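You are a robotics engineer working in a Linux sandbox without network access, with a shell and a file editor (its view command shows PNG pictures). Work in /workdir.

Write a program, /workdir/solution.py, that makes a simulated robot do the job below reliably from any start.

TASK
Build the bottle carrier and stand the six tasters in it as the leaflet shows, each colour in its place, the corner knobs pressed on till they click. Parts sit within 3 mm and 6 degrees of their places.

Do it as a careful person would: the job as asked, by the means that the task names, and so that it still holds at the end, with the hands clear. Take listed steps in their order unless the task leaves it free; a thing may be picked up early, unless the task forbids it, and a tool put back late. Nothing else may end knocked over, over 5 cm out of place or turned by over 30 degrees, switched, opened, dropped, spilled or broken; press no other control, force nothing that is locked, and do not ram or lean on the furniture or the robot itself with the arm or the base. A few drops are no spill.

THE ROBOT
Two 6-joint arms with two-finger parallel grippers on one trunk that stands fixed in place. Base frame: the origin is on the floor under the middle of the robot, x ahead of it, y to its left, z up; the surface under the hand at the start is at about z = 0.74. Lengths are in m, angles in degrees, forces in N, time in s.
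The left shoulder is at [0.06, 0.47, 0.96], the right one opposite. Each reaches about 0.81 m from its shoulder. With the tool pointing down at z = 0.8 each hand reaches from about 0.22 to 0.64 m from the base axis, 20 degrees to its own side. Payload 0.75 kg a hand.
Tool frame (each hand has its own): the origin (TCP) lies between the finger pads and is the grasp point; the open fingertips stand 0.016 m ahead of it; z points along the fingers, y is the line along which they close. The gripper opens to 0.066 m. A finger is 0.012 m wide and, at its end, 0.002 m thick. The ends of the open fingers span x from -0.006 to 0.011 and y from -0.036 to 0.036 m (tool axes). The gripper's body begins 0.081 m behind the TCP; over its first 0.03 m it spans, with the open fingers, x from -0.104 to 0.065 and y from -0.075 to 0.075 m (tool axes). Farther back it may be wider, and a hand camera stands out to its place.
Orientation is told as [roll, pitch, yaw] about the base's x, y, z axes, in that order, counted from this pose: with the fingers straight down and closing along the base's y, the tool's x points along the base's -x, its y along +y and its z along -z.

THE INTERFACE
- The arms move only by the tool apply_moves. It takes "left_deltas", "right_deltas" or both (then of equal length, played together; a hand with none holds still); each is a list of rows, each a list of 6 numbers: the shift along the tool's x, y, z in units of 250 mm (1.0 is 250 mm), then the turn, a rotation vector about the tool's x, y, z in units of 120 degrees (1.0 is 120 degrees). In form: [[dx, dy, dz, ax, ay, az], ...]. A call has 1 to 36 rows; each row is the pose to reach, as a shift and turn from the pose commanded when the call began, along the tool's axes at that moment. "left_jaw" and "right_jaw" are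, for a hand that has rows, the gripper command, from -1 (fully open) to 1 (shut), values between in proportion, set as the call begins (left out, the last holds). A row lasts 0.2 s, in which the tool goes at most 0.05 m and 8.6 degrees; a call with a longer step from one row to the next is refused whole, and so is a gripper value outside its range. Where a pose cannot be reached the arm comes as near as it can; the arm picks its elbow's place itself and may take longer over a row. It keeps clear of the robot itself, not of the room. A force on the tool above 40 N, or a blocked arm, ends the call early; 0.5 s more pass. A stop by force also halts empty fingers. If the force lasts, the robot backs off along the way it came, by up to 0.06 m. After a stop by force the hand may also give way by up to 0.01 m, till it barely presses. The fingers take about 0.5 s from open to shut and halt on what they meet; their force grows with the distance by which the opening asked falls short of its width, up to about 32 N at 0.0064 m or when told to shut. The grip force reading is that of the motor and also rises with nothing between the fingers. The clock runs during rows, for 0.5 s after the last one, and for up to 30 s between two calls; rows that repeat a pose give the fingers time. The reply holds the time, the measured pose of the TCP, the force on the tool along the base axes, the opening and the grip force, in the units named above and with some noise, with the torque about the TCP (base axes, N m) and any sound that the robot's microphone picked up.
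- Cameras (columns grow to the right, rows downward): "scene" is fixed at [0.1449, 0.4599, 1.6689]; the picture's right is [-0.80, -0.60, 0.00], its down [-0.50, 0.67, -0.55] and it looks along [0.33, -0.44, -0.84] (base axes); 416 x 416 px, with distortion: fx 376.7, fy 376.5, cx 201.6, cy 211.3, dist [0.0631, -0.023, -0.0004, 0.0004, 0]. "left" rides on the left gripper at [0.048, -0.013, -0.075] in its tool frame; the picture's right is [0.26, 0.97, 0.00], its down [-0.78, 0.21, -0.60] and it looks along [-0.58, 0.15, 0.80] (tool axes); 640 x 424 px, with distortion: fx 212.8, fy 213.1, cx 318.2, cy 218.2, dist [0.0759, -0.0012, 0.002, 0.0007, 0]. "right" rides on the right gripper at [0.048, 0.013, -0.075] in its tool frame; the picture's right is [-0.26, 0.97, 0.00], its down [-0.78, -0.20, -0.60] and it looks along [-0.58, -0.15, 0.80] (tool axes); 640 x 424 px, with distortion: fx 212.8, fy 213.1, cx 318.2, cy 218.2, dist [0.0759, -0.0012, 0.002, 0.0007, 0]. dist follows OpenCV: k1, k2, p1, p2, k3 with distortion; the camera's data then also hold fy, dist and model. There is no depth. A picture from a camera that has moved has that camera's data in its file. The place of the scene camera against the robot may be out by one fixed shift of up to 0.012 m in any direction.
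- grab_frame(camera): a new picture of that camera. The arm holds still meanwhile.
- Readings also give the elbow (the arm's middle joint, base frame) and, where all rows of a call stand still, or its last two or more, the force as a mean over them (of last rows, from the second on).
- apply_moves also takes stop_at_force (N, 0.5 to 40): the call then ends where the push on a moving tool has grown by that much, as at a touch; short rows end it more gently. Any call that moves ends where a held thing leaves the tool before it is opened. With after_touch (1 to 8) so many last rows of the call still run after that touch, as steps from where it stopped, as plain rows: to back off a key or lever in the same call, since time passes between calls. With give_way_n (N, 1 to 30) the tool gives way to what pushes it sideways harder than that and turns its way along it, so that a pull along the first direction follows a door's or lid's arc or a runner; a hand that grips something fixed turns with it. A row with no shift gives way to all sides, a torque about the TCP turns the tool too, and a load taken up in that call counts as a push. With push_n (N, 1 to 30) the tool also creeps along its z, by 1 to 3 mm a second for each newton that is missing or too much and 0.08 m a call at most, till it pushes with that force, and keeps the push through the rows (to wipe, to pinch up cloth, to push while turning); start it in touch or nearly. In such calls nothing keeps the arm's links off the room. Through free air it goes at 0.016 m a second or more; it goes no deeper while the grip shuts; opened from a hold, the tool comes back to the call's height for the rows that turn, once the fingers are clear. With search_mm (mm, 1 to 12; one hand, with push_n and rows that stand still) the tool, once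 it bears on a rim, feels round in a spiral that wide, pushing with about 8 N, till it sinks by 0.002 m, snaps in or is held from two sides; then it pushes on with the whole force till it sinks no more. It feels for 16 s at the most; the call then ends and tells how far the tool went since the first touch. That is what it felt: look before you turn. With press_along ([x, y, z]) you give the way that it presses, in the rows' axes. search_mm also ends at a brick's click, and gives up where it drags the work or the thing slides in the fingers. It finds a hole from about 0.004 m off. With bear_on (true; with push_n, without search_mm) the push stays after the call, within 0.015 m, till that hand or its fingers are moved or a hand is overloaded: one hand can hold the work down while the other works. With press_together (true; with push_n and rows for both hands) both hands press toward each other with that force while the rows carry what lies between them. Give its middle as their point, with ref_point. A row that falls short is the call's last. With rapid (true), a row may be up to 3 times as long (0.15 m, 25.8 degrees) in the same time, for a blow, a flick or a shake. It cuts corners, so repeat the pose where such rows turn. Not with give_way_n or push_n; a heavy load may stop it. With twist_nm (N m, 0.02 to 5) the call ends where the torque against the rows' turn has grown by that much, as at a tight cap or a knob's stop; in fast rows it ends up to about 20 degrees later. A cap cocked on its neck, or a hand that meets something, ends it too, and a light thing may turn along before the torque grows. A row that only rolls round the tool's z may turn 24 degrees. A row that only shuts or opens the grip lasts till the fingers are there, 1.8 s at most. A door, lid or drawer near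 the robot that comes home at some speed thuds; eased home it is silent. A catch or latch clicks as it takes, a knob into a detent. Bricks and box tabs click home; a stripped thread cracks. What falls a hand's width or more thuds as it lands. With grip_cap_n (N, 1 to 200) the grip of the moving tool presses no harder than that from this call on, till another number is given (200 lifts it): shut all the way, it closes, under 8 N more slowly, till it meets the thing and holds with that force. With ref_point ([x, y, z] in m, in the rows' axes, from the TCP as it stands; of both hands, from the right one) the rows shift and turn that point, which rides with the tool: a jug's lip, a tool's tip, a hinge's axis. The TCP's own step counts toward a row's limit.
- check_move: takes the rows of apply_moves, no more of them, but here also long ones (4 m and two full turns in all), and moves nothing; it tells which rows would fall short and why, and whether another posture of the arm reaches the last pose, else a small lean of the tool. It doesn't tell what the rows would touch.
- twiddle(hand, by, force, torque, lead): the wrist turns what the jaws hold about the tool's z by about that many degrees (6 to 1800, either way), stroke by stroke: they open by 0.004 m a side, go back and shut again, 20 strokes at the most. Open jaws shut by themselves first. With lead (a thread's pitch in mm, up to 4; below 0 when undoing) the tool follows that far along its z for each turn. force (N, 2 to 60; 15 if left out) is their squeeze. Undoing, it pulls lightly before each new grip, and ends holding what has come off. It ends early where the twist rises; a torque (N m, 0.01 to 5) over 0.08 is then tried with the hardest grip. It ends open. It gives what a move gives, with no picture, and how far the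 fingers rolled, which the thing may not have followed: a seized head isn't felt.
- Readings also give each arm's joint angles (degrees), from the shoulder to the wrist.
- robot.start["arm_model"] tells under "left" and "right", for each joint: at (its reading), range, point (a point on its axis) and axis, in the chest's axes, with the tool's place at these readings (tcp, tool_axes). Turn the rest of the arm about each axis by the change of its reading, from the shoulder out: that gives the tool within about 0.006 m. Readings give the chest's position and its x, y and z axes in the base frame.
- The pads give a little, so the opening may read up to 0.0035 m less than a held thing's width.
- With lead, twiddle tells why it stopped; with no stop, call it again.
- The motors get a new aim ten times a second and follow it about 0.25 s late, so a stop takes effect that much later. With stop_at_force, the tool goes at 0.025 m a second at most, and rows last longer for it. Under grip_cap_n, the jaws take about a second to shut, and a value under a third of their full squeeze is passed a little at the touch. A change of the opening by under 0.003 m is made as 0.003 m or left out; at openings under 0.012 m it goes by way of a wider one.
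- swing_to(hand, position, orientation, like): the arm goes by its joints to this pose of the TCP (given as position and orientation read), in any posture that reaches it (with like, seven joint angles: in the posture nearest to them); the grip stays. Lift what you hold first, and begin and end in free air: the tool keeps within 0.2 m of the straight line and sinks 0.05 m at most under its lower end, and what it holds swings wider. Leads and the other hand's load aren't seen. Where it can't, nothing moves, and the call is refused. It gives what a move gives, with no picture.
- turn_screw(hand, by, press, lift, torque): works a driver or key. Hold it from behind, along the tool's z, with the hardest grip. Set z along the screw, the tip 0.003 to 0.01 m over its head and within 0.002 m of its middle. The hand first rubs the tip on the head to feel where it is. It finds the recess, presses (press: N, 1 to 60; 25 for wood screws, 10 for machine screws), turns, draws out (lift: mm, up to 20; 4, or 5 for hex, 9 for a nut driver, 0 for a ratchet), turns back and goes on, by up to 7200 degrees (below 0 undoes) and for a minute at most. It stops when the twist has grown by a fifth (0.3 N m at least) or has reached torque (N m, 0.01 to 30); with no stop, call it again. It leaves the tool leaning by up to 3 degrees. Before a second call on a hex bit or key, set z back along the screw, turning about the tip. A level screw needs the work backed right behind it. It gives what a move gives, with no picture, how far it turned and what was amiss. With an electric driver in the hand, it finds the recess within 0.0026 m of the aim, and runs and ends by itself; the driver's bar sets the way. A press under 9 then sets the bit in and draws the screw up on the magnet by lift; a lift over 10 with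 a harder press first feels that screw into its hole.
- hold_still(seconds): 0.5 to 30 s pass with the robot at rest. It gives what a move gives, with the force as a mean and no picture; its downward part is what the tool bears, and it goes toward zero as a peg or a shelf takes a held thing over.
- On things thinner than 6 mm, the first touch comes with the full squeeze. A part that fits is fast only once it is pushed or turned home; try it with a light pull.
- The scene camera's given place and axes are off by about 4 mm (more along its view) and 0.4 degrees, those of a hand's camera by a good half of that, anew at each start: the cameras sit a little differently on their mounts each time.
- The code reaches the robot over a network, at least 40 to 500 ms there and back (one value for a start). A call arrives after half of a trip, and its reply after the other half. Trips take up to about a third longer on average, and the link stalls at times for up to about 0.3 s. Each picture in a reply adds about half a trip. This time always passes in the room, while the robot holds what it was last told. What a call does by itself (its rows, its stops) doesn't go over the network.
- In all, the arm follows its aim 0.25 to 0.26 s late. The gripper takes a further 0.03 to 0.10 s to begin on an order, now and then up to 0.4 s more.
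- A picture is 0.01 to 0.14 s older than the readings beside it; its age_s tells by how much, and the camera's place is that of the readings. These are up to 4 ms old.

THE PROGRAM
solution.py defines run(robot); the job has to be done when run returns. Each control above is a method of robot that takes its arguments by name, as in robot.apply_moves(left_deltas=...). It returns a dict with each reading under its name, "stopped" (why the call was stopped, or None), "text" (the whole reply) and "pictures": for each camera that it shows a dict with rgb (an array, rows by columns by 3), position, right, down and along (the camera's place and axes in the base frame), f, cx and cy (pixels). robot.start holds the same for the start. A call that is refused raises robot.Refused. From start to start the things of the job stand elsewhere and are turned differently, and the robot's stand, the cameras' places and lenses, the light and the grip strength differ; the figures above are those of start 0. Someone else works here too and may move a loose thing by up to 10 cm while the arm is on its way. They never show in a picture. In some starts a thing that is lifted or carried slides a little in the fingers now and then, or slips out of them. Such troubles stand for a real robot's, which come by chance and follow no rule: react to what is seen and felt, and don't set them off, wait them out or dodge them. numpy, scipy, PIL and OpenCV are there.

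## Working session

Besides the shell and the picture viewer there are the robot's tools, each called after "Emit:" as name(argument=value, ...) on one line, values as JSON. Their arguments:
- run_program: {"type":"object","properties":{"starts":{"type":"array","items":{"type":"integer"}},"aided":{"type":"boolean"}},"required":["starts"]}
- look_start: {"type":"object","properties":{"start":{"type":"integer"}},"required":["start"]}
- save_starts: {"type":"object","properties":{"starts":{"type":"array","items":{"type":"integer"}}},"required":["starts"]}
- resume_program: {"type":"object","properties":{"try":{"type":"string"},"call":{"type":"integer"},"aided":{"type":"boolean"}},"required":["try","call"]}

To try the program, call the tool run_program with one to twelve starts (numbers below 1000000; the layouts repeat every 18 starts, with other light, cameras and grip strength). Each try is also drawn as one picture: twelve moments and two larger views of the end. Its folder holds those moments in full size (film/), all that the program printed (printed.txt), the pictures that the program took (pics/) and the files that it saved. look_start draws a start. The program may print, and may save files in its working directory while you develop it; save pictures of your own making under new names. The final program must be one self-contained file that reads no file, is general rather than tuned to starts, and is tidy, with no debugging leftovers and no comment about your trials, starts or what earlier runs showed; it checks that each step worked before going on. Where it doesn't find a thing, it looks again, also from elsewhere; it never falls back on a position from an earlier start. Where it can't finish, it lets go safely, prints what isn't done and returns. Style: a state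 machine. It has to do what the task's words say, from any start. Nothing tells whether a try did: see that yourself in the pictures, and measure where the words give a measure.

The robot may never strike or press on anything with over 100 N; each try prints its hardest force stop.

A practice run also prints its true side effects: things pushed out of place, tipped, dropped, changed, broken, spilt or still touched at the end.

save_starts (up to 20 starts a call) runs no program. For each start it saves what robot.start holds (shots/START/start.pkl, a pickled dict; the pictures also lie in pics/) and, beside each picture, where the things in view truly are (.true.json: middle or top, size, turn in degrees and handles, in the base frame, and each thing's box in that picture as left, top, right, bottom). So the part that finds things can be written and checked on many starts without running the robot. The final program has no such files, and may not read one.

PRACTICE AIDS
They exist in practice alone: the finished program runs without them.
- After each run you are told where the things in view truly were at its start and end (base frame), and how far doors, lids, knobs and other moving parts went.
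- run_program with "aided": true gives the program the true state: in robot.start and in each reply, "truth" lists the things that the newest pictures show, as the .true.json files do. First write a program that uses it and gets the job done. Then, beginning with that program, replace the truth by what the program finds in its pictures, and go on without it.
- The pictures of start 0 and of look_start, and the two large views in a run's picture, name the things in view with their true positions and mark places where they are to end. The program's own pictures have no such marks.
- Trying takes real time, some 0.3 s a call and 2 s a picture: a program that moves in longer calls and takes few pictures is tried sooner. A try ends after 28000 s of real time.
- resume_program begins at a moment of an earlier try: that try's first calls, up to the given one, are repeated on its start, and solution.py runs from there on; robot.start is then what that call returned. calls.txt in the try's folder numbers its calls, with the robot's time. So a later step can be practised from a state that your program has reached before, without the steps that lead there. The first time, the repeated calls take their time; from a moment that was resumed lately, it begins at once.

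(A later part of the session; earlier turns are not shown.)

Emit:
run_program(starts=[5], aided=true)

```text
start 5: the program ran to its end; ended at 129 s after 58 calls; force stops 0; side effects: none; picture: runs/015_start5/film.png
truly, at the start (base frame, m): carrier base middle [0.488, 0.016, 0.782], turned -114.0 degrees; side slat middle [0.35, 0.259, 0.765], turned -88.0 degrees; side slat middle [0.386, 0.26, 0.765], turned -88.0 degrees; side slat middle [0.422, 0.261, 0.765], turned -88.0 degrees; side slat middle [0.458, 0.262, 0.765], turned -88.0 degrees; long divider middle [0.494, 0.263, 0.772], turned -88.0 degrees; short divider middle [0.53, 0.264, 0.772], turned -88.0 degrees; short divider middle [0.566, 0.265, 0.772], turned -88.0 degrees; end board middle [0.602, 0.266, 0.78], turned -88.0 degrees; end board middle [0.638, 0.267, 0.78], turned -88.0 degrees; berry taster bottle middle [0.617, -0.152, 0.798], turned -162.0 degrees; ginger taster bottle middle [0.573, -0.342, 0.798], turned -93.0 degrees; lime taster bottle middle [0.657, -0.256, 0.788], turned 25.0 degrees; lime taster bottle middle [0.335, -0.195, 0.788], turned 43.0 degrees; ginger taster bottle middle [0.533, -0.149, 0.798], turned 118.0 degrees; berry taster bottle middle [0.678, -0.353, 0.788], turned 104.0 degrees
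truly, at the end (base frame, m): carrier base middle [0.488, 0.016, 0.782], turned -114.0 degrees; side slat middle [0.35, 0.259, 0.765], turned -88.0 degrees; side slat middle [0.386, 0.26, 0.765], turned -88.0 degrees; side slat middle [0.422, 0.261, 0.765], turned -88.0 degrees; side slat middle [0.458, 0.262, 0.765], turned -88.0 degrees; long divider middle [0.494, 0.263, 0.772], turned -88.0 degrees; short divider middle [0.53, 0.264, 0.772], turned -88.0 degrees; short divider middle [0.566, 0.265, 0.772], turned -88.0 degrees; end board middle [0.602, 0.266, 0.78], turned -88.0 degrees; end board middle [0.638, 0.267, 0.78], turned -88.0 degrees; berry taster bottle middle [0.617, -0.152, 0.798], turned -162.0 degrees; ginger taster bottle middle [0.573, -0.342, 0.798], turned -93.0 degrees; lime taster bottle middle [0.657, -0.256, 0.788], turned 25.0 degrees; lime taster bottle middle [0.335, -0.195, 0.788], turned 43.0 degrees; ginger taster bottle middle [0.533, -0.149, 0.798], turned 118.0 degrees; berry taster bottle middle [0.678, -0.353, 0.788], turned 104.0 degrees
[11, 13] 2.4 [[500.28  14.84  66.28]]
```

```bash
cd /workdir && ls -la . dev dev/src && wc -l dev/src/*.py
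```

```text
.:
total 80
drwxr-xr-x  8 agent agent  4096 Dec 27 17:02 .
drwxr-xr-x 22 root  root   4096 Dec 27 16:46 ..
drwxr-xr-x  3 agent agent  4096 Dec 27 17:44 dev
drwxr-xr-x  2 agent agent  4096 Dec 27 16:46 pics
drwxr-xr-x 18 agent agent  4096 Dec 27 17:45 runs
drwxr-xr-x 20 agent agent  4096 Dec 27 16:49 shots
-rw-r--r--  1 agent agent 38274 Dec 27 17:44 solution.py
drwxr-xr-x  3 agent agent  4096 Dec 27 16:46 start0
drwxr-xr-x  2 agent agent  4096 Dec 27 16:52 v

dev:
total 114156
drwxr-xr-x 3 agent agent     4096 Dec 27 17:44 .
drwxr-xr-x 8 agent agent     4096 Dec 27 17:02 ..
-rw-r--r-- 1 agent agent     3075 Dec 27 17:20 arm.py
-rwxr-xr-x 1 agent agent      178 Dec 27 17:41 build.sh
-rw-r--r-- 1 agent agent      299 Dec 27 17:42 c1.py
-rw-r--r-- 1 agent agent      959 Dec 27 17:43 c2.py
-rw-r--r-- 1 agent agent     1199 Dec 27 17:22 carve.py
-rw-r--r-- 1 agent agent     1007 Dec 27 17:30 f1.py
-rw-r--r-- 1 agent agent     1721 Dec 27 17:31 f2.py
-rw-r--r-- 1 agent agent      487 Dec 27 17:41 f3.py
-rw-r--r-- 1 agent agent     1806 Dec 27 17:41 f4.py
-rw-r--r-- 1 agent agent 94723787 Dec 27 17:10 fits.pkl
-rw-r--r-- 1 agent agent   265326 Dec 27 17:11 fits2.pkl
-rw-r--r-- 1 agent agent      280 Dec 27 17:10 g.npy
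-rw-r--r-- 1 agent agent      573 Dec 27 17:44 hook.py
-rw-r--r-- 1 agent agent      636 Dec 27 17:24 k1.py
-rw-r--r-- 1 agent agent     1279 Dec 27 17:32 k2.py
-rw-r--r-- 1 agent agent      821 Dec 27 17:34 k3.py
-rw-r--r-- 1 agent agent      591 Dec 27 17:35 k4.py
-rw-r--r-- 1 agent agent      501 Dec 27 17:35 k5.py
-rw-r--r-- 1 agent agent     1218 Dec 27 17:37 k6.py
-rw-r--r-- 1 agent agent     1906 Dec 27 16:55 kin.py
-rw-r--r-- 1 agent agent    37299 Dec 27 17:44 lib.py
-rw-r--r-- 1 agent agent     1058 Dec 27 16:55 plot.py
-rw-r--r-- 1 agent agent      392 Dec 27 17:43 r1.py
-rw-r--r-- 1 agent agent     1527 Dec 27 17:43 r2.py
-rw-r--r-- 1 agent agent 21707219 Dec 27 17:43 rackshots.pkl
-rw-r--r-- 1 agent agent      473 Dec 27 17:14 show.py
drwxr-xr-x 2 agent agent     4096 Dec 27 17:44 src
-rw-r--r-- 1 agent agent      448 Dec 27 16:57 t1.py
-rw-r--r-- 1 agent agent      941 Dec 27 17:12 t2.py
-rw-r--r-- 1 agent agent     2094 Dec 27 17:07 t3.py
-rw-r--r-- 1 agent agent      419 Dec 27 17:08 t4.py
-rw-r--r-- 1 agent agent     1539 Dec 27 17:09 t5.py
-rw-r--r-- 1 agent agent      610 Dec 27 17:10 t6.py
-rw-r--r-- 1 agent agent      837 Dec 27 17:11 t7.py
-rw-r--r-- 1 agent agent     1961 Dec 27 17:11 t8.py
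-rw-r--r-- 1 agent agent     1834 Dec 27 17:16 t9.py
-rw-r--r-- 1 agent agent     3145 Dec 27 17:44 util.py
-rw-r--r-- 1 agent agent     5790 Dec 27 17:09 vis.py
-rw-r--r-- 1 agent agent      402 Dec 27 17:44 x_survey.py

dev/src:
total 56
drwxr-xr-x 2 agent agent  4096 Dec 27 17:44 .
drwxr-xr-x 3 agent agent  4096 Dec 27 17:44 ..
-rw-r--r-- 1 agent agent  3139 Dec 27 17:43 10_geometry.py
-rw-r--r-- 1 agent agent  6965 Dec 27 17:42 20_shapes.py
-rw-r--r-- 1 agent agent 10196 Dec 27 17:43 30_vision.py
-rw-r--r-- 1 agent agent  8341 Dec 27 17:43 40_arm.py
-rw-r--r-- 1 agent agent  3697 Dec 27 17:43 50_calibration.py
-rw-r--r-- 1 agent agent  1716 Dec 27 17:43 60_finding.py
-rw-r--r-- 1 agent agent  3245 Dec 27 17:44 80_job.py
  101 dev/src/10_geometry.py
  147 dev/src/20_shapes.py
  193 dev/src/30_vision.py
  155 dev/src/40_arm.py
   70 dev/src/50_calibration.py
   37 dev/src/60_finding.py
   68 dev/src/80_job.py
  771 total
```

```bash
cd /workdir && cat dev/src/10_geometry.py dev/src/20_shapes.py
```

```text
"""Builds the bottle carrier and stands the six tasters in it.

Everything is found with the hand cameras, by fitting the edges of shape models to the pictures.
The carrier's base serves as the gauge on which each arm learns the errors of its own readings.
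Poses are 4 x 4 matrices in the base frame; lengths are in m and angles in rad.
"""
from collections import namedtuple
from copy import copy
from functools import cached_property
from itertools import product

import cv2
import numpy as np
from scipy import ndimage
from scipy.optimize import least_squares
from scipy.spatial.transform import Rotation

MM = 1e-3
DEG = np.pi / 180
TABLE = 0.74
X, Y, Z = 0, 1, 2
UP = np.array([0.0, 0.0, 1.0])


class Trouble(Exception):
    """A step did not work out."""


# ---------------------------------------------------------------- poses

def frame(rotation=np.eye(3), position=(0, 0, 0)):
    rotation, position = np.asarray(rotation, float), np.asarray(position, float)
    pose = np.zeros(np.broadcast_shapes(rotation.shape[:-2], position.shape[:-1]) + (4, 4))
    pose[..., :3, :3], pose[..., :3, 3], pose[..., 3, 3] = rotation, position, 1
    return pose


def shift(x=0, y=0, z=0):
    return frame(position=np.stack(np.broadcast_arrays(x, y, z), -1))


def turn(axis, angle):
    pose = frame(position=np.zeros(np.shape(angle) + (3,)))
    i, j = (axis + 1) % 3, (axis + 2) % 3
    pose[..., i, i] = pose[..., j, j] = np.cos(angle)
    pose[..., j, i], pose[..., i, j] = np.sin(angle), -np.sin(angle)
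    return pose


def inverse(pose):
    back = np.swapaxes(pose[..., :3, :3], -1, -2)
    return frame(back, -(back @ pose[..., :3, 3:])[..., 0])


def carry(pose, points):
    """The points, given in the pose's frame, in the outer frame."""
    return points @ np.swapaxes(pose[..., :3, :3], -1, -2) + pose[..., None, :3, 3]


def motion(vector):
    """The pose for a shift and a rotation vector."""
    vector = np.array(vector, float)
    return frame(Rotation.from_rotvec(vector[..., 3:]).as_matrix(), vector[..., :3])


def gap(start, end):
    """Shift and rotation vector from one pose to another, in the axes of the first."""
    step = inverse(start) @ end
    return np.concatenate([step[..., :3, 3], Rotation.from_matrix(step[..., :3, :3]).as_rotvec()], -1)


def unit(vector):
    return vector / np.maximum(np.linalg.norm(vector, axis=-1, keepdims=True), 1e-12)


def along(axis, position):
    """A pose at the position whose z is the given axis."""
    axis = unit(np.asarray(axis, float))
    first = unit(np.cross(np.eye(3)[np.abs(axis).argmin()], axis))
    return frame(np.column_stack([first, np.cross(axis, first), axis]), position)


def on_table(x, y, yaw=0):
    return shift(x, y, TABLE) @ turn(Z, yaw)


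def heading(pose):
    return np.arctan2(pose[1, 0], pose[0, 0])


def distance(first, second):
    return np.linalg.norm(first[..., :3, 3] - second[..., :3, 3], axis=-1)


def spread(shifts, turns):
    """Six standard deviations from mm and degrees, each given as one number or three."""
    return np.r_[np.broadcast_to(shifts, 3) * MM, np.broadcast_to(turns, 3) * DEG]


DOWN = turn(Y, np.pi)


# ---------------------------------------------------------------- shapes

class Boxes:
    """A solid made of boxes, each given as (x0, x1, y0, y1, z0, z1) in mm."""

    def __init__(self, boxes):
        self.low, self.high = np.sort(np.reshape(boxes, (-1, 3, 2)) * MM).transpose(2, 0, 1)
        self.radius = np.linalg.norm(np.maximum(-self.low, self.high), axis=1).max()

    @cached_property
    def edges(self):
        points, tangents = [], []
        for low, high, (a, u, v) in ((l, h, e) for l, h in zip(self.low, self.high)
                                     for e in product(range(3), (0, 1), (0, 1))):
            b, c = (a + 1) % 3, (a + 2) % 3
            count = max(1, round((high[a] - low[a]) / (2.5 * MM)))
            share = np.zeros((count, 3))
            share[:, a], share[:, b], share[:, c] = (np.arange(count) + 0.5) / count, u, v
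            line = low + share * (high - low)
            probes = [0.2 * MM * (i * np.eye(3)[b] + j * np.eye(3)[c]) for i in (-1, 1) for j in (-1, 1)]
            line = line[sum(self.clearance(line + probe) < 0 for probe in probes) == 1]
            points.append(line)
            tangents.append(np.tile(np.eye(3)[a], (len(line), 1)))
        return np.vstack(points), np.vstack(tangents)

    @property
    def skin(self):
        return self.edges[0][::3]

    def outline(self, eye):
        """Points and tangents of the edges that may show from the eye."""
        return self.edges

    def hides(self, points, eye):
        way = eye - points
        way = np.where(np.abs(way) < 1e-9, 1e-9, way)[:, None]
        first = (self.low + 0.05 * MM - points[:, None]) / way
        last = (self.high - 0.05 * MM - points[:, None]) / way
        enter, leave = np.minimum(first, last).max(2), np.maximum(first, last).min(2)
        return ((enter < leave) & (leave > 0) & (enter < 1)).any(1)

    def clearance(self, points):
        nearest = np.inf
        for low, high in zip(self.low, self.high):
            out = np.maximum(low - points, points - high)
            nearest = np.minimum(nearest, np.linalg.norm(np.maximum(out, 0), axis=-1) + np.minimum(out.max(-1), 0))
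        return nearest


class Lathe:
    """A solid turned about z, given as (radius, z, whether that ring shows as a line) in mm, bottom first."""

    def __init__(self, rings):
        radii, heights, lines = np.transpose(rings)
        self.radii, self.heights, self.lines = radii * MM, heights * MM, lines > 0
        self.radius = np.hypot(self.radii, self.heights).max()

    @cached_property
    def skin(self):
        angle, z = np.meshgrid(np.arange(12) * 30 * DEG, np.linspace(self.heights[0], self.heights[-1], 9))
        r = np.interp(z, self.heights, self.radii)
        return np.stack([r * np.cos(angle), r * np.sin(angle), z], -1).reshape(-1, 3)

    def outline(self, eye):
        """Points and tangents of the silhouette and of the rings that may show from the eye."""
        r, z = self.radii, self.heights
        dr, dz = np.diff(r), np.diff(z)
        bearing, away = np.arctan2(eye[1], eye[0]), np.hypot(eye[0], eye[1]) + 1e-9
        limit = (r[:-1] + dr * (eye[2] - z[:-1]) / dz) / away
        points, tangents = [], []
        for i in np.flatnonzero(np.abs(limit) < 1):
            count = max(1, round(np.hypot(dr[i], dz[i]) / (2 * MM)))
            for angle in bearing + np.arccos(limit[i]) * np.array([-1, 1]):
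                out = np.array([np.cos(angle), np.sin(angle), 0])
                step = dr[i] * out + dz[i] * UP
                points.append(r[i] * out + z[i] * UP + np.outer((np.arange(count) + 0.5) / count, step))
                tangents.append(np.tile(unit(step), (count, 1)))
        for i in range(len(r)):
            angle = np.linspace(0, 2 * np.pi, round(np.pi * r[i] / MM), endpoint=False)
            if not self.lines[i]:
                facing = np.cos(angle - bearing)
                angle = angle[(facing > limit[i - 1]) != (facing > limit[i])]
            out = np.column_stack([np.cos(angle), np.sin(angle), 0 * angle])
            points.append(r[i] * out + z[i] * UP)
            tangents.append(np.cross(UP, out))
        return np.vstack(points), np.vstack(tangents)

    def hides(self, points, eye):
        way = unit(eye - points)
        middle = -(points * way).sum(1, keepdims=True)
        steps = np.maximum(middle + np.linspace(-self.radius, self.radius, 48), 0)
        return (self.clearance(points[:, None] + steps[..., None] * way[:, None]) < -0.15 * MM).any(1)

    def clearance(self, points):
        z = points[..., 2]
        side = np.hypot(points[..., 0], points[..., 1]) - np.interp(z, self.heights, self.radii)
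        end = np.maximum(self.heights[0] - z, z - self.heights[-1])
        return np.hypot(np.maximum(side, 0), np.maximum(end, 0)) + np.minimum(np.maximum(side, end), 0)


class Wires:
    """Straight edges, each given by its two ends."""

    def __init__(self, ends):
        self.edges = (np.vstack([np.linspace(a, b, 24) for a, b in ends]),
                      np.repeat(unit(ends[:, 1] - ends[:, 0]), 24, axis=0))

    def outline(self, eye):
        return self.edges

    def hides(self, points, eye):
        return np.zeros(len(points), bool)


def mirrored(*boxes):
    """The boxes in all four quadrants."""
    return [(i * x0, i * x1, j * y0, j * y1, z0, z1)
            for x0, x1, y0, y1, z0, z1 in boxes for i in (-1, 1) for j in (-1, 1)]


def plank(length, thickness, height):
    return -length / 2, length / 2, -thickness / 2, thickness / 2, -height / 2, height / 2


# The base's origin lies on the table under its middle; all other shapes have theirs in their middle.
FLOOR, POST_TOP = 14 * MM, 74 * MM
BASE = Boxes([(-93, 93, -66.5, 66.5, 0, 13.5)] + mirrored(
    (76.35, 90.7, 49.8, 64.2, 13.5, 74), (70.8, 76.35, 57.9, 64.2, 13.5, 74),
    (84.4, 90.7, 44.2, 49.8, 13.5, 74), (70.8, 77, 44.2, 50.5, 13.5, 74), (68, 76.5, 2.2, 6.6, 13.5, 18)))
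PEG = Lathe([(4, 0, 1), (4, 10, 1)])
SLAT = Boxes([plank(151, 6, 30)])
END_BOARD = Boxes([plank(98, 6, 60)])
LONG_DIVIDER = Boxes([plank(153, 4, 44)])
SHORT_DIVIDER = Boxes([plank(100, 4, 44)])
KNOB = Lathe([(14, -8, 1), (14, 4, 0), (10.5, 8, 1)])
BOTTLE = Lathe([(20, -48, 1), (22, -45, 0), (22, -24, 1), (22, 8, 1), (22, 14, 0), (19, 22, 0), (12, 31, 0),
                (12, 33.9, 0), (13, 34, 1), (13, 48, 1)])

# Finger corners as (x, y beyond half the opening, z) in the tool frame; each group is convex.
FINGER = [np.array(corners) * MM for corners in (
    [(x, y, 15.5) for x in (0.8, 8.7) for y in (0.2, 2.3)]
    + [(x, y, z) for x, z in ((-26, -50), (-26, -55), (20, -42)) for y in (6, 25)],
    [(x, y, z) for x, z in ((20, -40), (26, -43), (28, -48), (27, -54), (22, -60), (-20, -55)) for y in (6, 25.5)],
    [(x, y, z) for x, z in ((22, -58), (28, -73), (28, -80), (-20, -80), (-20, -55)) for y in (7, 25)])]
FINGER_EDGES = np.array([[(9.28, 3.36, 14), (15.91, 16.6, -18)], [(-2.14, 0.21, 13.5), (-23.07, 6, -45)]]) * MM
```

```bash
cd /workdir && cat dev/src/30_vision.py dev/src/40_arm.py
```

```text
# ---------------------------------------------------------------- pictures and shape fitting

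Fit = namedtuple("Fit", "pose score count information")
BINS = 12


def table_grid(step, height=0.0):
    """Points over the part of the table that the arms can work on, as rows along x and columns along y."""
    x, y = np.meshgrid(np.arange(0.16, 0.82, step), np.arange(-0.56, 0.62, step), indexing="ij")
    return np.stack([x, y, np.full_like(x, TABLE + height)], -1)


class Shot:
    """A picture of a hand camera, with the arm's joints and opening at that moment."""

    def __init__(self, arm, picture, joints):
        self.arm, self.joints, self.opening = arm, joints, arm.opening
        self.rgb = picture["rgb"]
        self.size = np.array(self.rgb.shape[1::-1])
        self.focal = np.array([picture["f"], picture.get("fy", picture["f"])])
        self.centre = np.array([picture["cx"], picture["cy"]]) - 0.45
        self.lens = np.array(picture.get("dist", np.zeros(5)), float)

    @property
    def pose(self):
        return self.arm.camera(self.joints)

    @property
    def tool(self):
        return self.arm.tool(self.joints)

    @cached_property
    def light(self):
        return (self.rgb.astype(np.float32) / 255) ** 2.2

    @cached_property
    def free(self):
        """Where the fingers don't cover the picture."""
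        covered = np.zeros(self.rgb.shape[:2], np.uint8)
        for corners, side in product(FINGER, (-1, 1)):
            corners = (corners + [0, self.opening / 2, 0]) * [1, side, 1]
            points = np.linspace(corners[:, None], corners[None], 5).reshape(-1, 3)
            points = carry(inverse(self.arm.mount), points)
            hull = cv2.convexHull(self.project(points[points[:, 2] > 5 * MM]).astype(np.float32))
            cv2.fillConvexPoly(covered, np.round(hull).astype(np.int32), 1)
        return cv2.dilate(covered, np.ones((11, 11), np.uint8)) == 0

    @cached_property
    def colours(self):
        """Masks of the colours that matter, judged against the table's grey."""
        rgb = cv2.GaussianBlur(self.rgb.astype(np.float32), (0, 0), 0.7) + 1
        seen, shown = self.sample(rgb, table_grid(0.01))
        grey = seen[shown & (seen.min(-1) > 0.8 * seen.max(-1)) & (seen.max(-1) > 100)]
        white = np.median(grey, axis=0) if len(grey) > 40 else np.full(3, 190)
        hue, saturation, value = cv2.split(cv2.cvtColor(rgb / white.astype(np.float32), cv2.COLOR_RGB2HSV))
        return {"red": ((hue < 11) | (hue > 330)) & (saturation > 0.33) & (value > 0.3),
                "yellow": (hue > 37) & (hue < 60) & (saturation > 0.55) & (value > 0.5),
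                "green": (hue >= 60) & (hue < 160) & (saturation > 0.33) & (value > 0.3),
                "base": (hue > 13) & (hue < 34) & (saturation > 0.24) & (saturation < 0.7) & (value > 0.62),
                "dark": (value < 0.5) & (saturation < 0.4),
                "table": (saturation < np.interp(value, (0.8, 1.05), (0.13, 0.06))) & (value > 0.55)}

    def project(self, points):
        """Pixels of points given in the camera's frame."""
        depth = np.maximum(points[..., 2], MM)
        x, y = np.clip(points[..., 0] / depth, -6, 6), np.clip(points[..., 1] / depth, -6, 6)
        k1, k2, p1, p2, k3 = self.lens
        r = np.minimum(x * x + y * y, 6)
        scale = 1 + r * (k1 + r * (k2 + r * k3))
        return np.stack([x * scale + 2 * p1 * x * y + p2 * (r + 2 * x * x),
                         y * scale + 2 * p2 * x * y + p1 * (r + 2 * y * y)], -1) * self.focal + self.centre

    def shows(self, pixels, border=4):
        inside = ((pixels > border) & (pixels < self.size - 1 - border)).all(-1)
        return inside & self.at(self.free, pixels)

    def at(self, image, pixels):
        index = np.clip(np.rint(pixels).astype(int), 0, self.size - 1)
        return image[index[..., 1], index[..., 0]]

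    def sample(self, image, points):
        """The image's values at points of the room, and whether the picture shows those points."""
        pixels = self.project(carry(inverse(self.pose), points))
        return self.at(image, pixels), self.shows(pixels)

    def contour(self, shape, pose, others=()):
        """The shape's visible edge points, with their pixels and normals in the picture."""
        local = inverse(self.pose) @ pose
        eye = inverse(local)[:3, 3]
        points, tangents = shape.outline(eye)
        pixels = self.project(carry(local, points))
        step = self.project(carry(local, points + 0.1 * MM * tangents)) - pixels
        keep = np.flatnonzero(self.shows(pixels) & (np.linalg.norm(step, axis=1) > 0.02))
        keep = keep[~shape.hides(points[keep], eye)]
        for other, place in others:
            between = inverse(place) @ pose
            keep = keep[~other.hides(carry(between, points[keep]), carry(between, eye[None])[0])]
        return points[keep], pixels[keep], unit(step[keep])[:, ::-1] * [-1, 1]

    def edges_near(self, pixels, normals, reach):
        """How far along its normal the likeliest edge lies from each pixel, and how clear it is (0 to 1)."""
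        steps = np.arange(-reach - 1, reach + 1.01, 0.5)
        profile = 0
        for aside in (-1.5, 0, 1.5):
            grid = (pixels + aside * normals[:, ::-1] * [-1, 1])[:, None] + steps[:, None] * normals[:, None]
            profile = profile + cv2.remap(self.light, grid.astype(np.float32), None, cv2.INTER_CUBIC,
                                          borderMode=cv2.BORDER_REPLICATE) / 3
        slope = np.linalg.norm(profile[:, 2:] - profile[:, :-2], axis=2)
        slope *= 9 / (profile.mean((1, 2))[:, None] + 0.02) ** 0.55
        before, middle, after = slope[:, :-2], slope[:, 1:-1], slope[:, 2:]
        steps = steps[2:-2]
        merit = np.minimum(middle, 1.5) * np.exp(-0.5 * (steps / (0.6 * reach)) ** 2)
        merit *= (middle >= before) & (middle > after)
        best = np.arange(len(pixels)), merit.argmax(1)
        fine = 0.25 * (before - after)[best] / np.minimum((before - 2 * middle + after)[best], -1e-6)
        return steps[best[1]] + np.clip(fine, -0.5, 0.5), np.minimum(middle[best], 1) * (merit[best] > 0)

    def edge_maps(self):
        """For each direction of the normal, how much nearer each pixel is to such an edge than its surroundings."""
        image = self.rgb.astype(np.float32)
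        dx, dy = cv2.Sobel(image, -1, 1, 0) / 4, cv2.Sobel(image, -1, 0, 1) / 4
        xx, xy, yy = (dx * dx).sum(2), (dx * dy).sum(2), (dy * dy).sum(2)
        size, angle = np.sqrt(xx + yy), 0.5 * np.arctan2(2 * xy, xx - yy)
        strength = size / (size + 20) * self.free
        maps = [cv2.GaussianBlur((strength * np.cos(angle - k * np.pi / BINS) ** 12).astype(np.float32), (0, 0), 1.2)
                for k in range(BINS)]
        return np.array([image - 0.6 * cv2.blur(image, (21, 21)) for image in maps])


def share(shots, colour, points):
    """For each point, in what share of the pictures that show it it has the colour, and how many show it."""
    samples = [shot.sample(shot.colours[colour], points) for shot in shots]
    count = sum(shown.astype(int) for _, shown in samples)
    return sum((hit & shown).astype(int) for hit, shown in samples) / np.maximum(count, 1), count


def fit(shape, pose, shots, doubt, reaches=(4, 3, 2, 2), others=(), expected=None):
    """Moves the shape till its edges lie on those in the pictures.

    doubt tells how far, in its own axes, the shape may be from the expected pose.
    """
    expected = pose if expected is None else expected
    probes = motion(np.vstack([np.zeros(6), 1e-5 * np.eye(6)]))
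    cameras = [inverse(shot.pose) for shot in shots]
    for reach in reaches:
        views = []
        for shot, camera in zip(shots, cameras):
            points, pixels, normals = shot.contour(shape, pose, others)
            if len(points):
                offsets, clarity = shot.edges_near(pixels, normals, reach)
                views.append((shot, camera, points, normals, pixels + offsets[:, None] * normals, clarity))
        if not views:
            return Fit(pose, 0.0, 0, np.zeros((6, 6)))
        clarity = np.concatenate([view[-1] for view in views])
        for _ in range(3):
            misses = np.hstack([((shot.project(carry(camera @ pose @ probes, points)) - goals) * normals).sum(-1)
                                for shot, camera, points, normals, goals, _ in views])
            slopes = (misses[1:] - misses[0]) / 1e-5
            weighted = slopes * clarity / (1 + (misses[0] / (0.22 * reach)) ** 2) * (2 / reach) ** 2
            information = weighted @ slopes.T
            pull = weighted @ misses[0] + gap(expected, pose) / doubt ** 2
            pose = pose @ motion(-np.linalg.solve(information + np.diag(doubt ** -2), pull))
    return Fit(pose, (clarity * (np.abs(misses[0]) < 0.9)).mean(), len(clarity), information)


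def search(shape, pose, shots, axes, others=(), best=3):
    """The likeliest poses on a grid about this one; axes maps each axis of a motion to its trial values."""
    grid = np.zeros([len(values) for values in axes.values()] + [6])
    for axis, values in zip(axes, np.meshgrid(*axes.values(), indexing="ij")):
        grid[..., axis] = values
    poses = pose @ motion(grid.reshape(-1, 6))
    merit = np.zeros(len(poses))
    for shot in shots:
        points, _, normals = shot.contour(shape, pose, others)
        every = max(1, len(points) // 200)
        points, normals = points[::every], normals[::every]
        bins = np.rint(np.arctan2(normals[:, 1], normals[:, 0]) / np.pi * BINS).astype(int) % BINS
        pixels = shot.project(carry(inverse(shot.pose) @ poses, points))
        index = np.clip(np.rint(pixels).astype(int), 0, shot.size - 1)
        merit += every * (shot.edge_maps()[bins, index[..., 1], index[..., 0]] * shot.shows(pixels)).sum(1)
    peaks = np.flatnonzero(merit >= ndimage.maximum_filter(merit.reshape(grid.shape[:-1]), 3).ravel())
    return poses[peaks[np.argsort(-merit[peaks])[:best]]]


def span(limit, step):
    count = round(limit / step)
    return np.arange(-count, count + 1) * step


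def best_of(fits):
    return max(fits, key=lambda found: found.score * found.count / (found.count + 30))


# ---------------------------------------------------------------- the arms

UPPER_ARM, FOREARM, HAND, BEND = np.hypot(0.3, 0.06), 0.3, 0.1997, np.arctan2(0.06, 0.3)
LOWEST = np.array([-120, -70, 27, -150, 14, -168]) * DEG
HIGHEST = np.array([120, 66, 165, 150, 120, 168]) * DEG
STIFFNESS = np.array([87, 258, 240, 45, 94, 17])
OPEN = 0.066
# How far joint offsets, the shoulder's place and the camera's seat may be from what the readings assume.
ERROR_DOUBT = np.r_[np.array([0.7, 0.5, 0.5, 2.5, 2.5, 2.5]) * DEG, np.array([8, 3, 3]) * MM, spread(2.5, 0.25)]


class Arm:
    """One arm: its kinematics, the errors of its readings, and moves that allow for sag and friction."""

    def __init__(self, robot, side):
        self.robot, self.side = robot, side
        self.sign = 1 if side == "left" else -1
        self.shoulder = np.array([0.06, 0.47 * self.sign, 0.96])
        self.seat = shift(47.7 * MM, -12.6 * MM * self.sign, -75.1 * MM) \
            @ turn(Z, (90.04 - 14.82 * self.sign) * DEG) @ turn(X, -36.62 * DEG)
        self.errors = np.zeros(15)
        self.sag_error = np.zeros(6)
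        self.camera_offsets = []
        self.commanded = None
        self.note(robot.start)

    # ---- kinematics

    def forward(self, joints):
        waist, shoulder, elbow, twist, pitch, roll = np.moveaxis(joints, -1, 0)
        return (shift(*self.shoulder) @ turn(Z, waist) @ turn(Y, shoulder + BEND) @ shift(z=UPPER_ARM)
                @ turn(Y, elbow - BEND) @ shift(z=FOREARM) @ turn(Z, twist) @ turn(Y, pitch) @ turn(Z, roll)
                @ shift(z=HAND))

    def backward(self, pose):
        x, y, z = np.moveaxis(pose[..., :3, 3] - HAND * pose[..., :3, 2] - self.shoulder, -1, 0)
        bend = np.arccos(np.clip((x * x + y * y + z * z - UPPER_ARM ** 2 - FOREARM ** 2)
                                 / (2 * UPPER_ARM * FOREARM), -1, 1))
        waist = np.arctan2(y, x)
        lean = np.arctan2(np.hypot(x, y), z) - np.arctan2(FOREARM * np.sin(bend), UPPER_ARM + FOREARM * np.cos(bend))
        rest = inverse(turn(Z, waist) @ turn(Y, lean + bend)) @ pose
        return np.stack([waist, lean - BEND, bend + BEND, np.arctan2(rest[..., 1, 2], rest[..., 0, 2]),
                         np.arccos(np.clip(rest[..., 2, 2], -1, 1)), np.arctan2(rest[..., 2, 1], -rest[..., 2, 0])], -1)

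    def tool(self, joints=None):
        """Where the tool truly is at these joint readings."""
        return shift(*self.errors[6:9]) @ self.forward((self.joints if joints is None else joints) + self.errors[:6])

    @property
    def mount(self):
        return self.seat @ motion(self.errors[9:])

    def camera(self, joints):
        return self.tool(joints) @ self.mount

    def solve(self, pose):
        """The joint readings at which the tool is truly at the pose."""
        return self.backward(shift(*-self.errors[6:9]) @ pose) - self.errors[:6]

    def leeway(self, pose):
        """How far the joints stay from their limits at the pose; below 0 it is out of reach."""
        joints = self.solve(pose)
        return np.minimum(joints - LOWEST, HIGHEST - joints).min(-1)

    def viewpoint(self, point, away, yaw, lean=0, sway=0):
        """A tool pose that points at the point from that far away, leaning outward no more than the reach asks."""
        outward = np.arctan2(*(point - self.shoulder)[1::-1])
        roll = np.clip((yaw - outward + np.pi) % (2 * np.pi) - np.pi, -150 * DEG, 150 * DEG)
        poses = (shift(*point) @ turn(Z, outward) @ turn(Y, -np.linspace(lean, 60 * DEG, 25)) @ turn(X, sway)
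                 @ turn(Z, roll) @ DOWN @ shift(z=-away))
        reachable = np.flatnonzero(self.leeway(poses) > 3 * DEG)
        return poses[reachable[0]] if len(reachable) else None

    def sag(self, joints):
        """How far the joints hang beyond their aim, and how far friction lets them trail it."""
        reach = UPPER_ARM * np.sin(joints[1] + BEND) + FOREARM * np.sin(joints[1] + joints[2])
        lever = (turn(Y, joints[1] + joints[2]) @ turn(Z, joints[3]) @ turn(Y, joints[4]))[0, 2]
        return (np.array([0, 2.3 * reach, 0.4, 0, 0.37 * lever, 0]) * DEG + self.sag_error,
                np.array([0.24, 1.5 * reach, 0.33, 0.1, 0.1, 0.27]) * DEG)

    # ---- readings and pictures

    def note(self, reply):
        self.reply = reply
        turned = Rotation.from_euler("xyz", reply[self.side + "_orientation"], degrees=True).as_matrix()
        self.read = frame(turned, reply[self.side + "_position"]) @ DOWN
        self.joints = self.backward(self.read)
        self.opening = reply[self.side + "_gripper_width"]

    def picture(self):
        picture = self.robot.grab_frame(camera=self.side)["pictures"][self.side]
        axes = Rotation.from_matrix(np.transpose([picture["right"], picture["down"], picture["along"]]))
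        read = frame(axes.as_matrix(), picture["position"]) @ inverse(self.seat)
        self.camera_offsets.append(self.read[:3, 3] - read[:3, 3])
        return Shot(self, picture, self.backward(shift(*np.median(self.camera_offsets, axis=0)) @ read))

    # ---- moves

    def swing(self, joints):
        """Goes to the joints in one sweep, which also tells the commanded pose again."""
        self.commanded = self.forward(joints - self.sag(joints)[0])
        angles = Rotation.from_matrix((self.commanded @ DOWN)[:3, :3]).as_euler("xyz", degrees=True)
        posture = np.insert(joints / DEG * [-self.sign, 1, 1, -self.sign, 1, -self.sign], 2, 0)
        self.note(self.robot.swing_to(hand=self.side, position=self.commanded[:3, 3].tolist(),
                                      orientation=angles.tolist(), like=posture.tolist()))

    def send(self, aims, **options):
        """Gives the motors these aims, one row or more for each."""
        poses = [self.commanded]
        for pose in self.forward(np.array(aims)):
            step = gap(poses[-1], pose)
            count = int(max(np.linalg.norm(step[:3]) / 0.048, np.linalg.norm(step[3:]) / (8.3 * DEG))) + 1
            poses += list(poses[-1] @ motion(np.outer(np.arange(1, count + 1) / count, step)))
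        for first in range(1, len(poses), 36):
            part = np.array(poses[first:first + 36])
            rows = gap(self.commanded, part) / np.repeat([0.25, 120 * DEG], 3)
            self.note(self.robot.apply_moves(**{self.side + "_deltas": rows.tolist()}, **options))
            self.commanded = self.read if self.reply["stopped"] else part[-1]
            if self.reply["stopped"]:
                raise Trouble(f"the {self.side} arm was stopped: {self.reply['stopped']}")

    def follow(self, path, learn=True, **options):
        """Goes through the joint readings of the path, then centres the aims in the friction band."""
        aims, last, way = [], self.joints, np.zeros(6)
        for joints in path:
            moving = np.abs(joints - last) > 0.02 * DEG
            way, last = np.where(moving, np.sign(joints - last), way), np.where(moving, joints, last)
            sag, lag = self.sag(joints)
            aims.append(joints - sag + way * lag)
        self.send(aims + 2 * aims[-1:] + [path[-1] - sag], **options)
        if learn:
            self.sag_error += 0.3 * np.clip(self.joints - path[-1], -DEG, DEG) * (way != 0)

    def line(self, goal, pace=0.02, **options):
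        """Moves the tool straight to the goal, by pace in each row."""
        start = self.tool()
        step = gap(start, goal)
        count = int(max(np.linalg.norm(step[:3]), np.linalg.norm(step[3:]) * 0.2) / pace) + 1
        poses = start @ motion(np.outer(np.arange(1, count + 1) / count, step))
        if self.leeway(poses).min() < -6 * DEG:
            raise Trouble(f"the {self.side} arm can't reach along the line")
        self.follow(self.solve(poses), **options)

    def glide(self, joints):
        """Goes to the joints, all turning evenly."""
        count = int(np.abs((joints - self.joints) * [2, 2, 1.6, 1, 1, 0.9]).max() / (7 * DEG)) + 1
        self.follow(np.linspace(self.joints, joints, count + 1)[1:])

    def jaws(self, opening, **options):
        """Opens the fingers to a width or, with 0, grips; returns the opening reached."""
        command = {self.side + "_deltas": [[0] * 6] * 3, self.side + "_jaw": float(1 - 2 * min(opening / OPEN, 1))}
        self.note(self.robot.apply_moves(**command, **options))
        return self.opening
```

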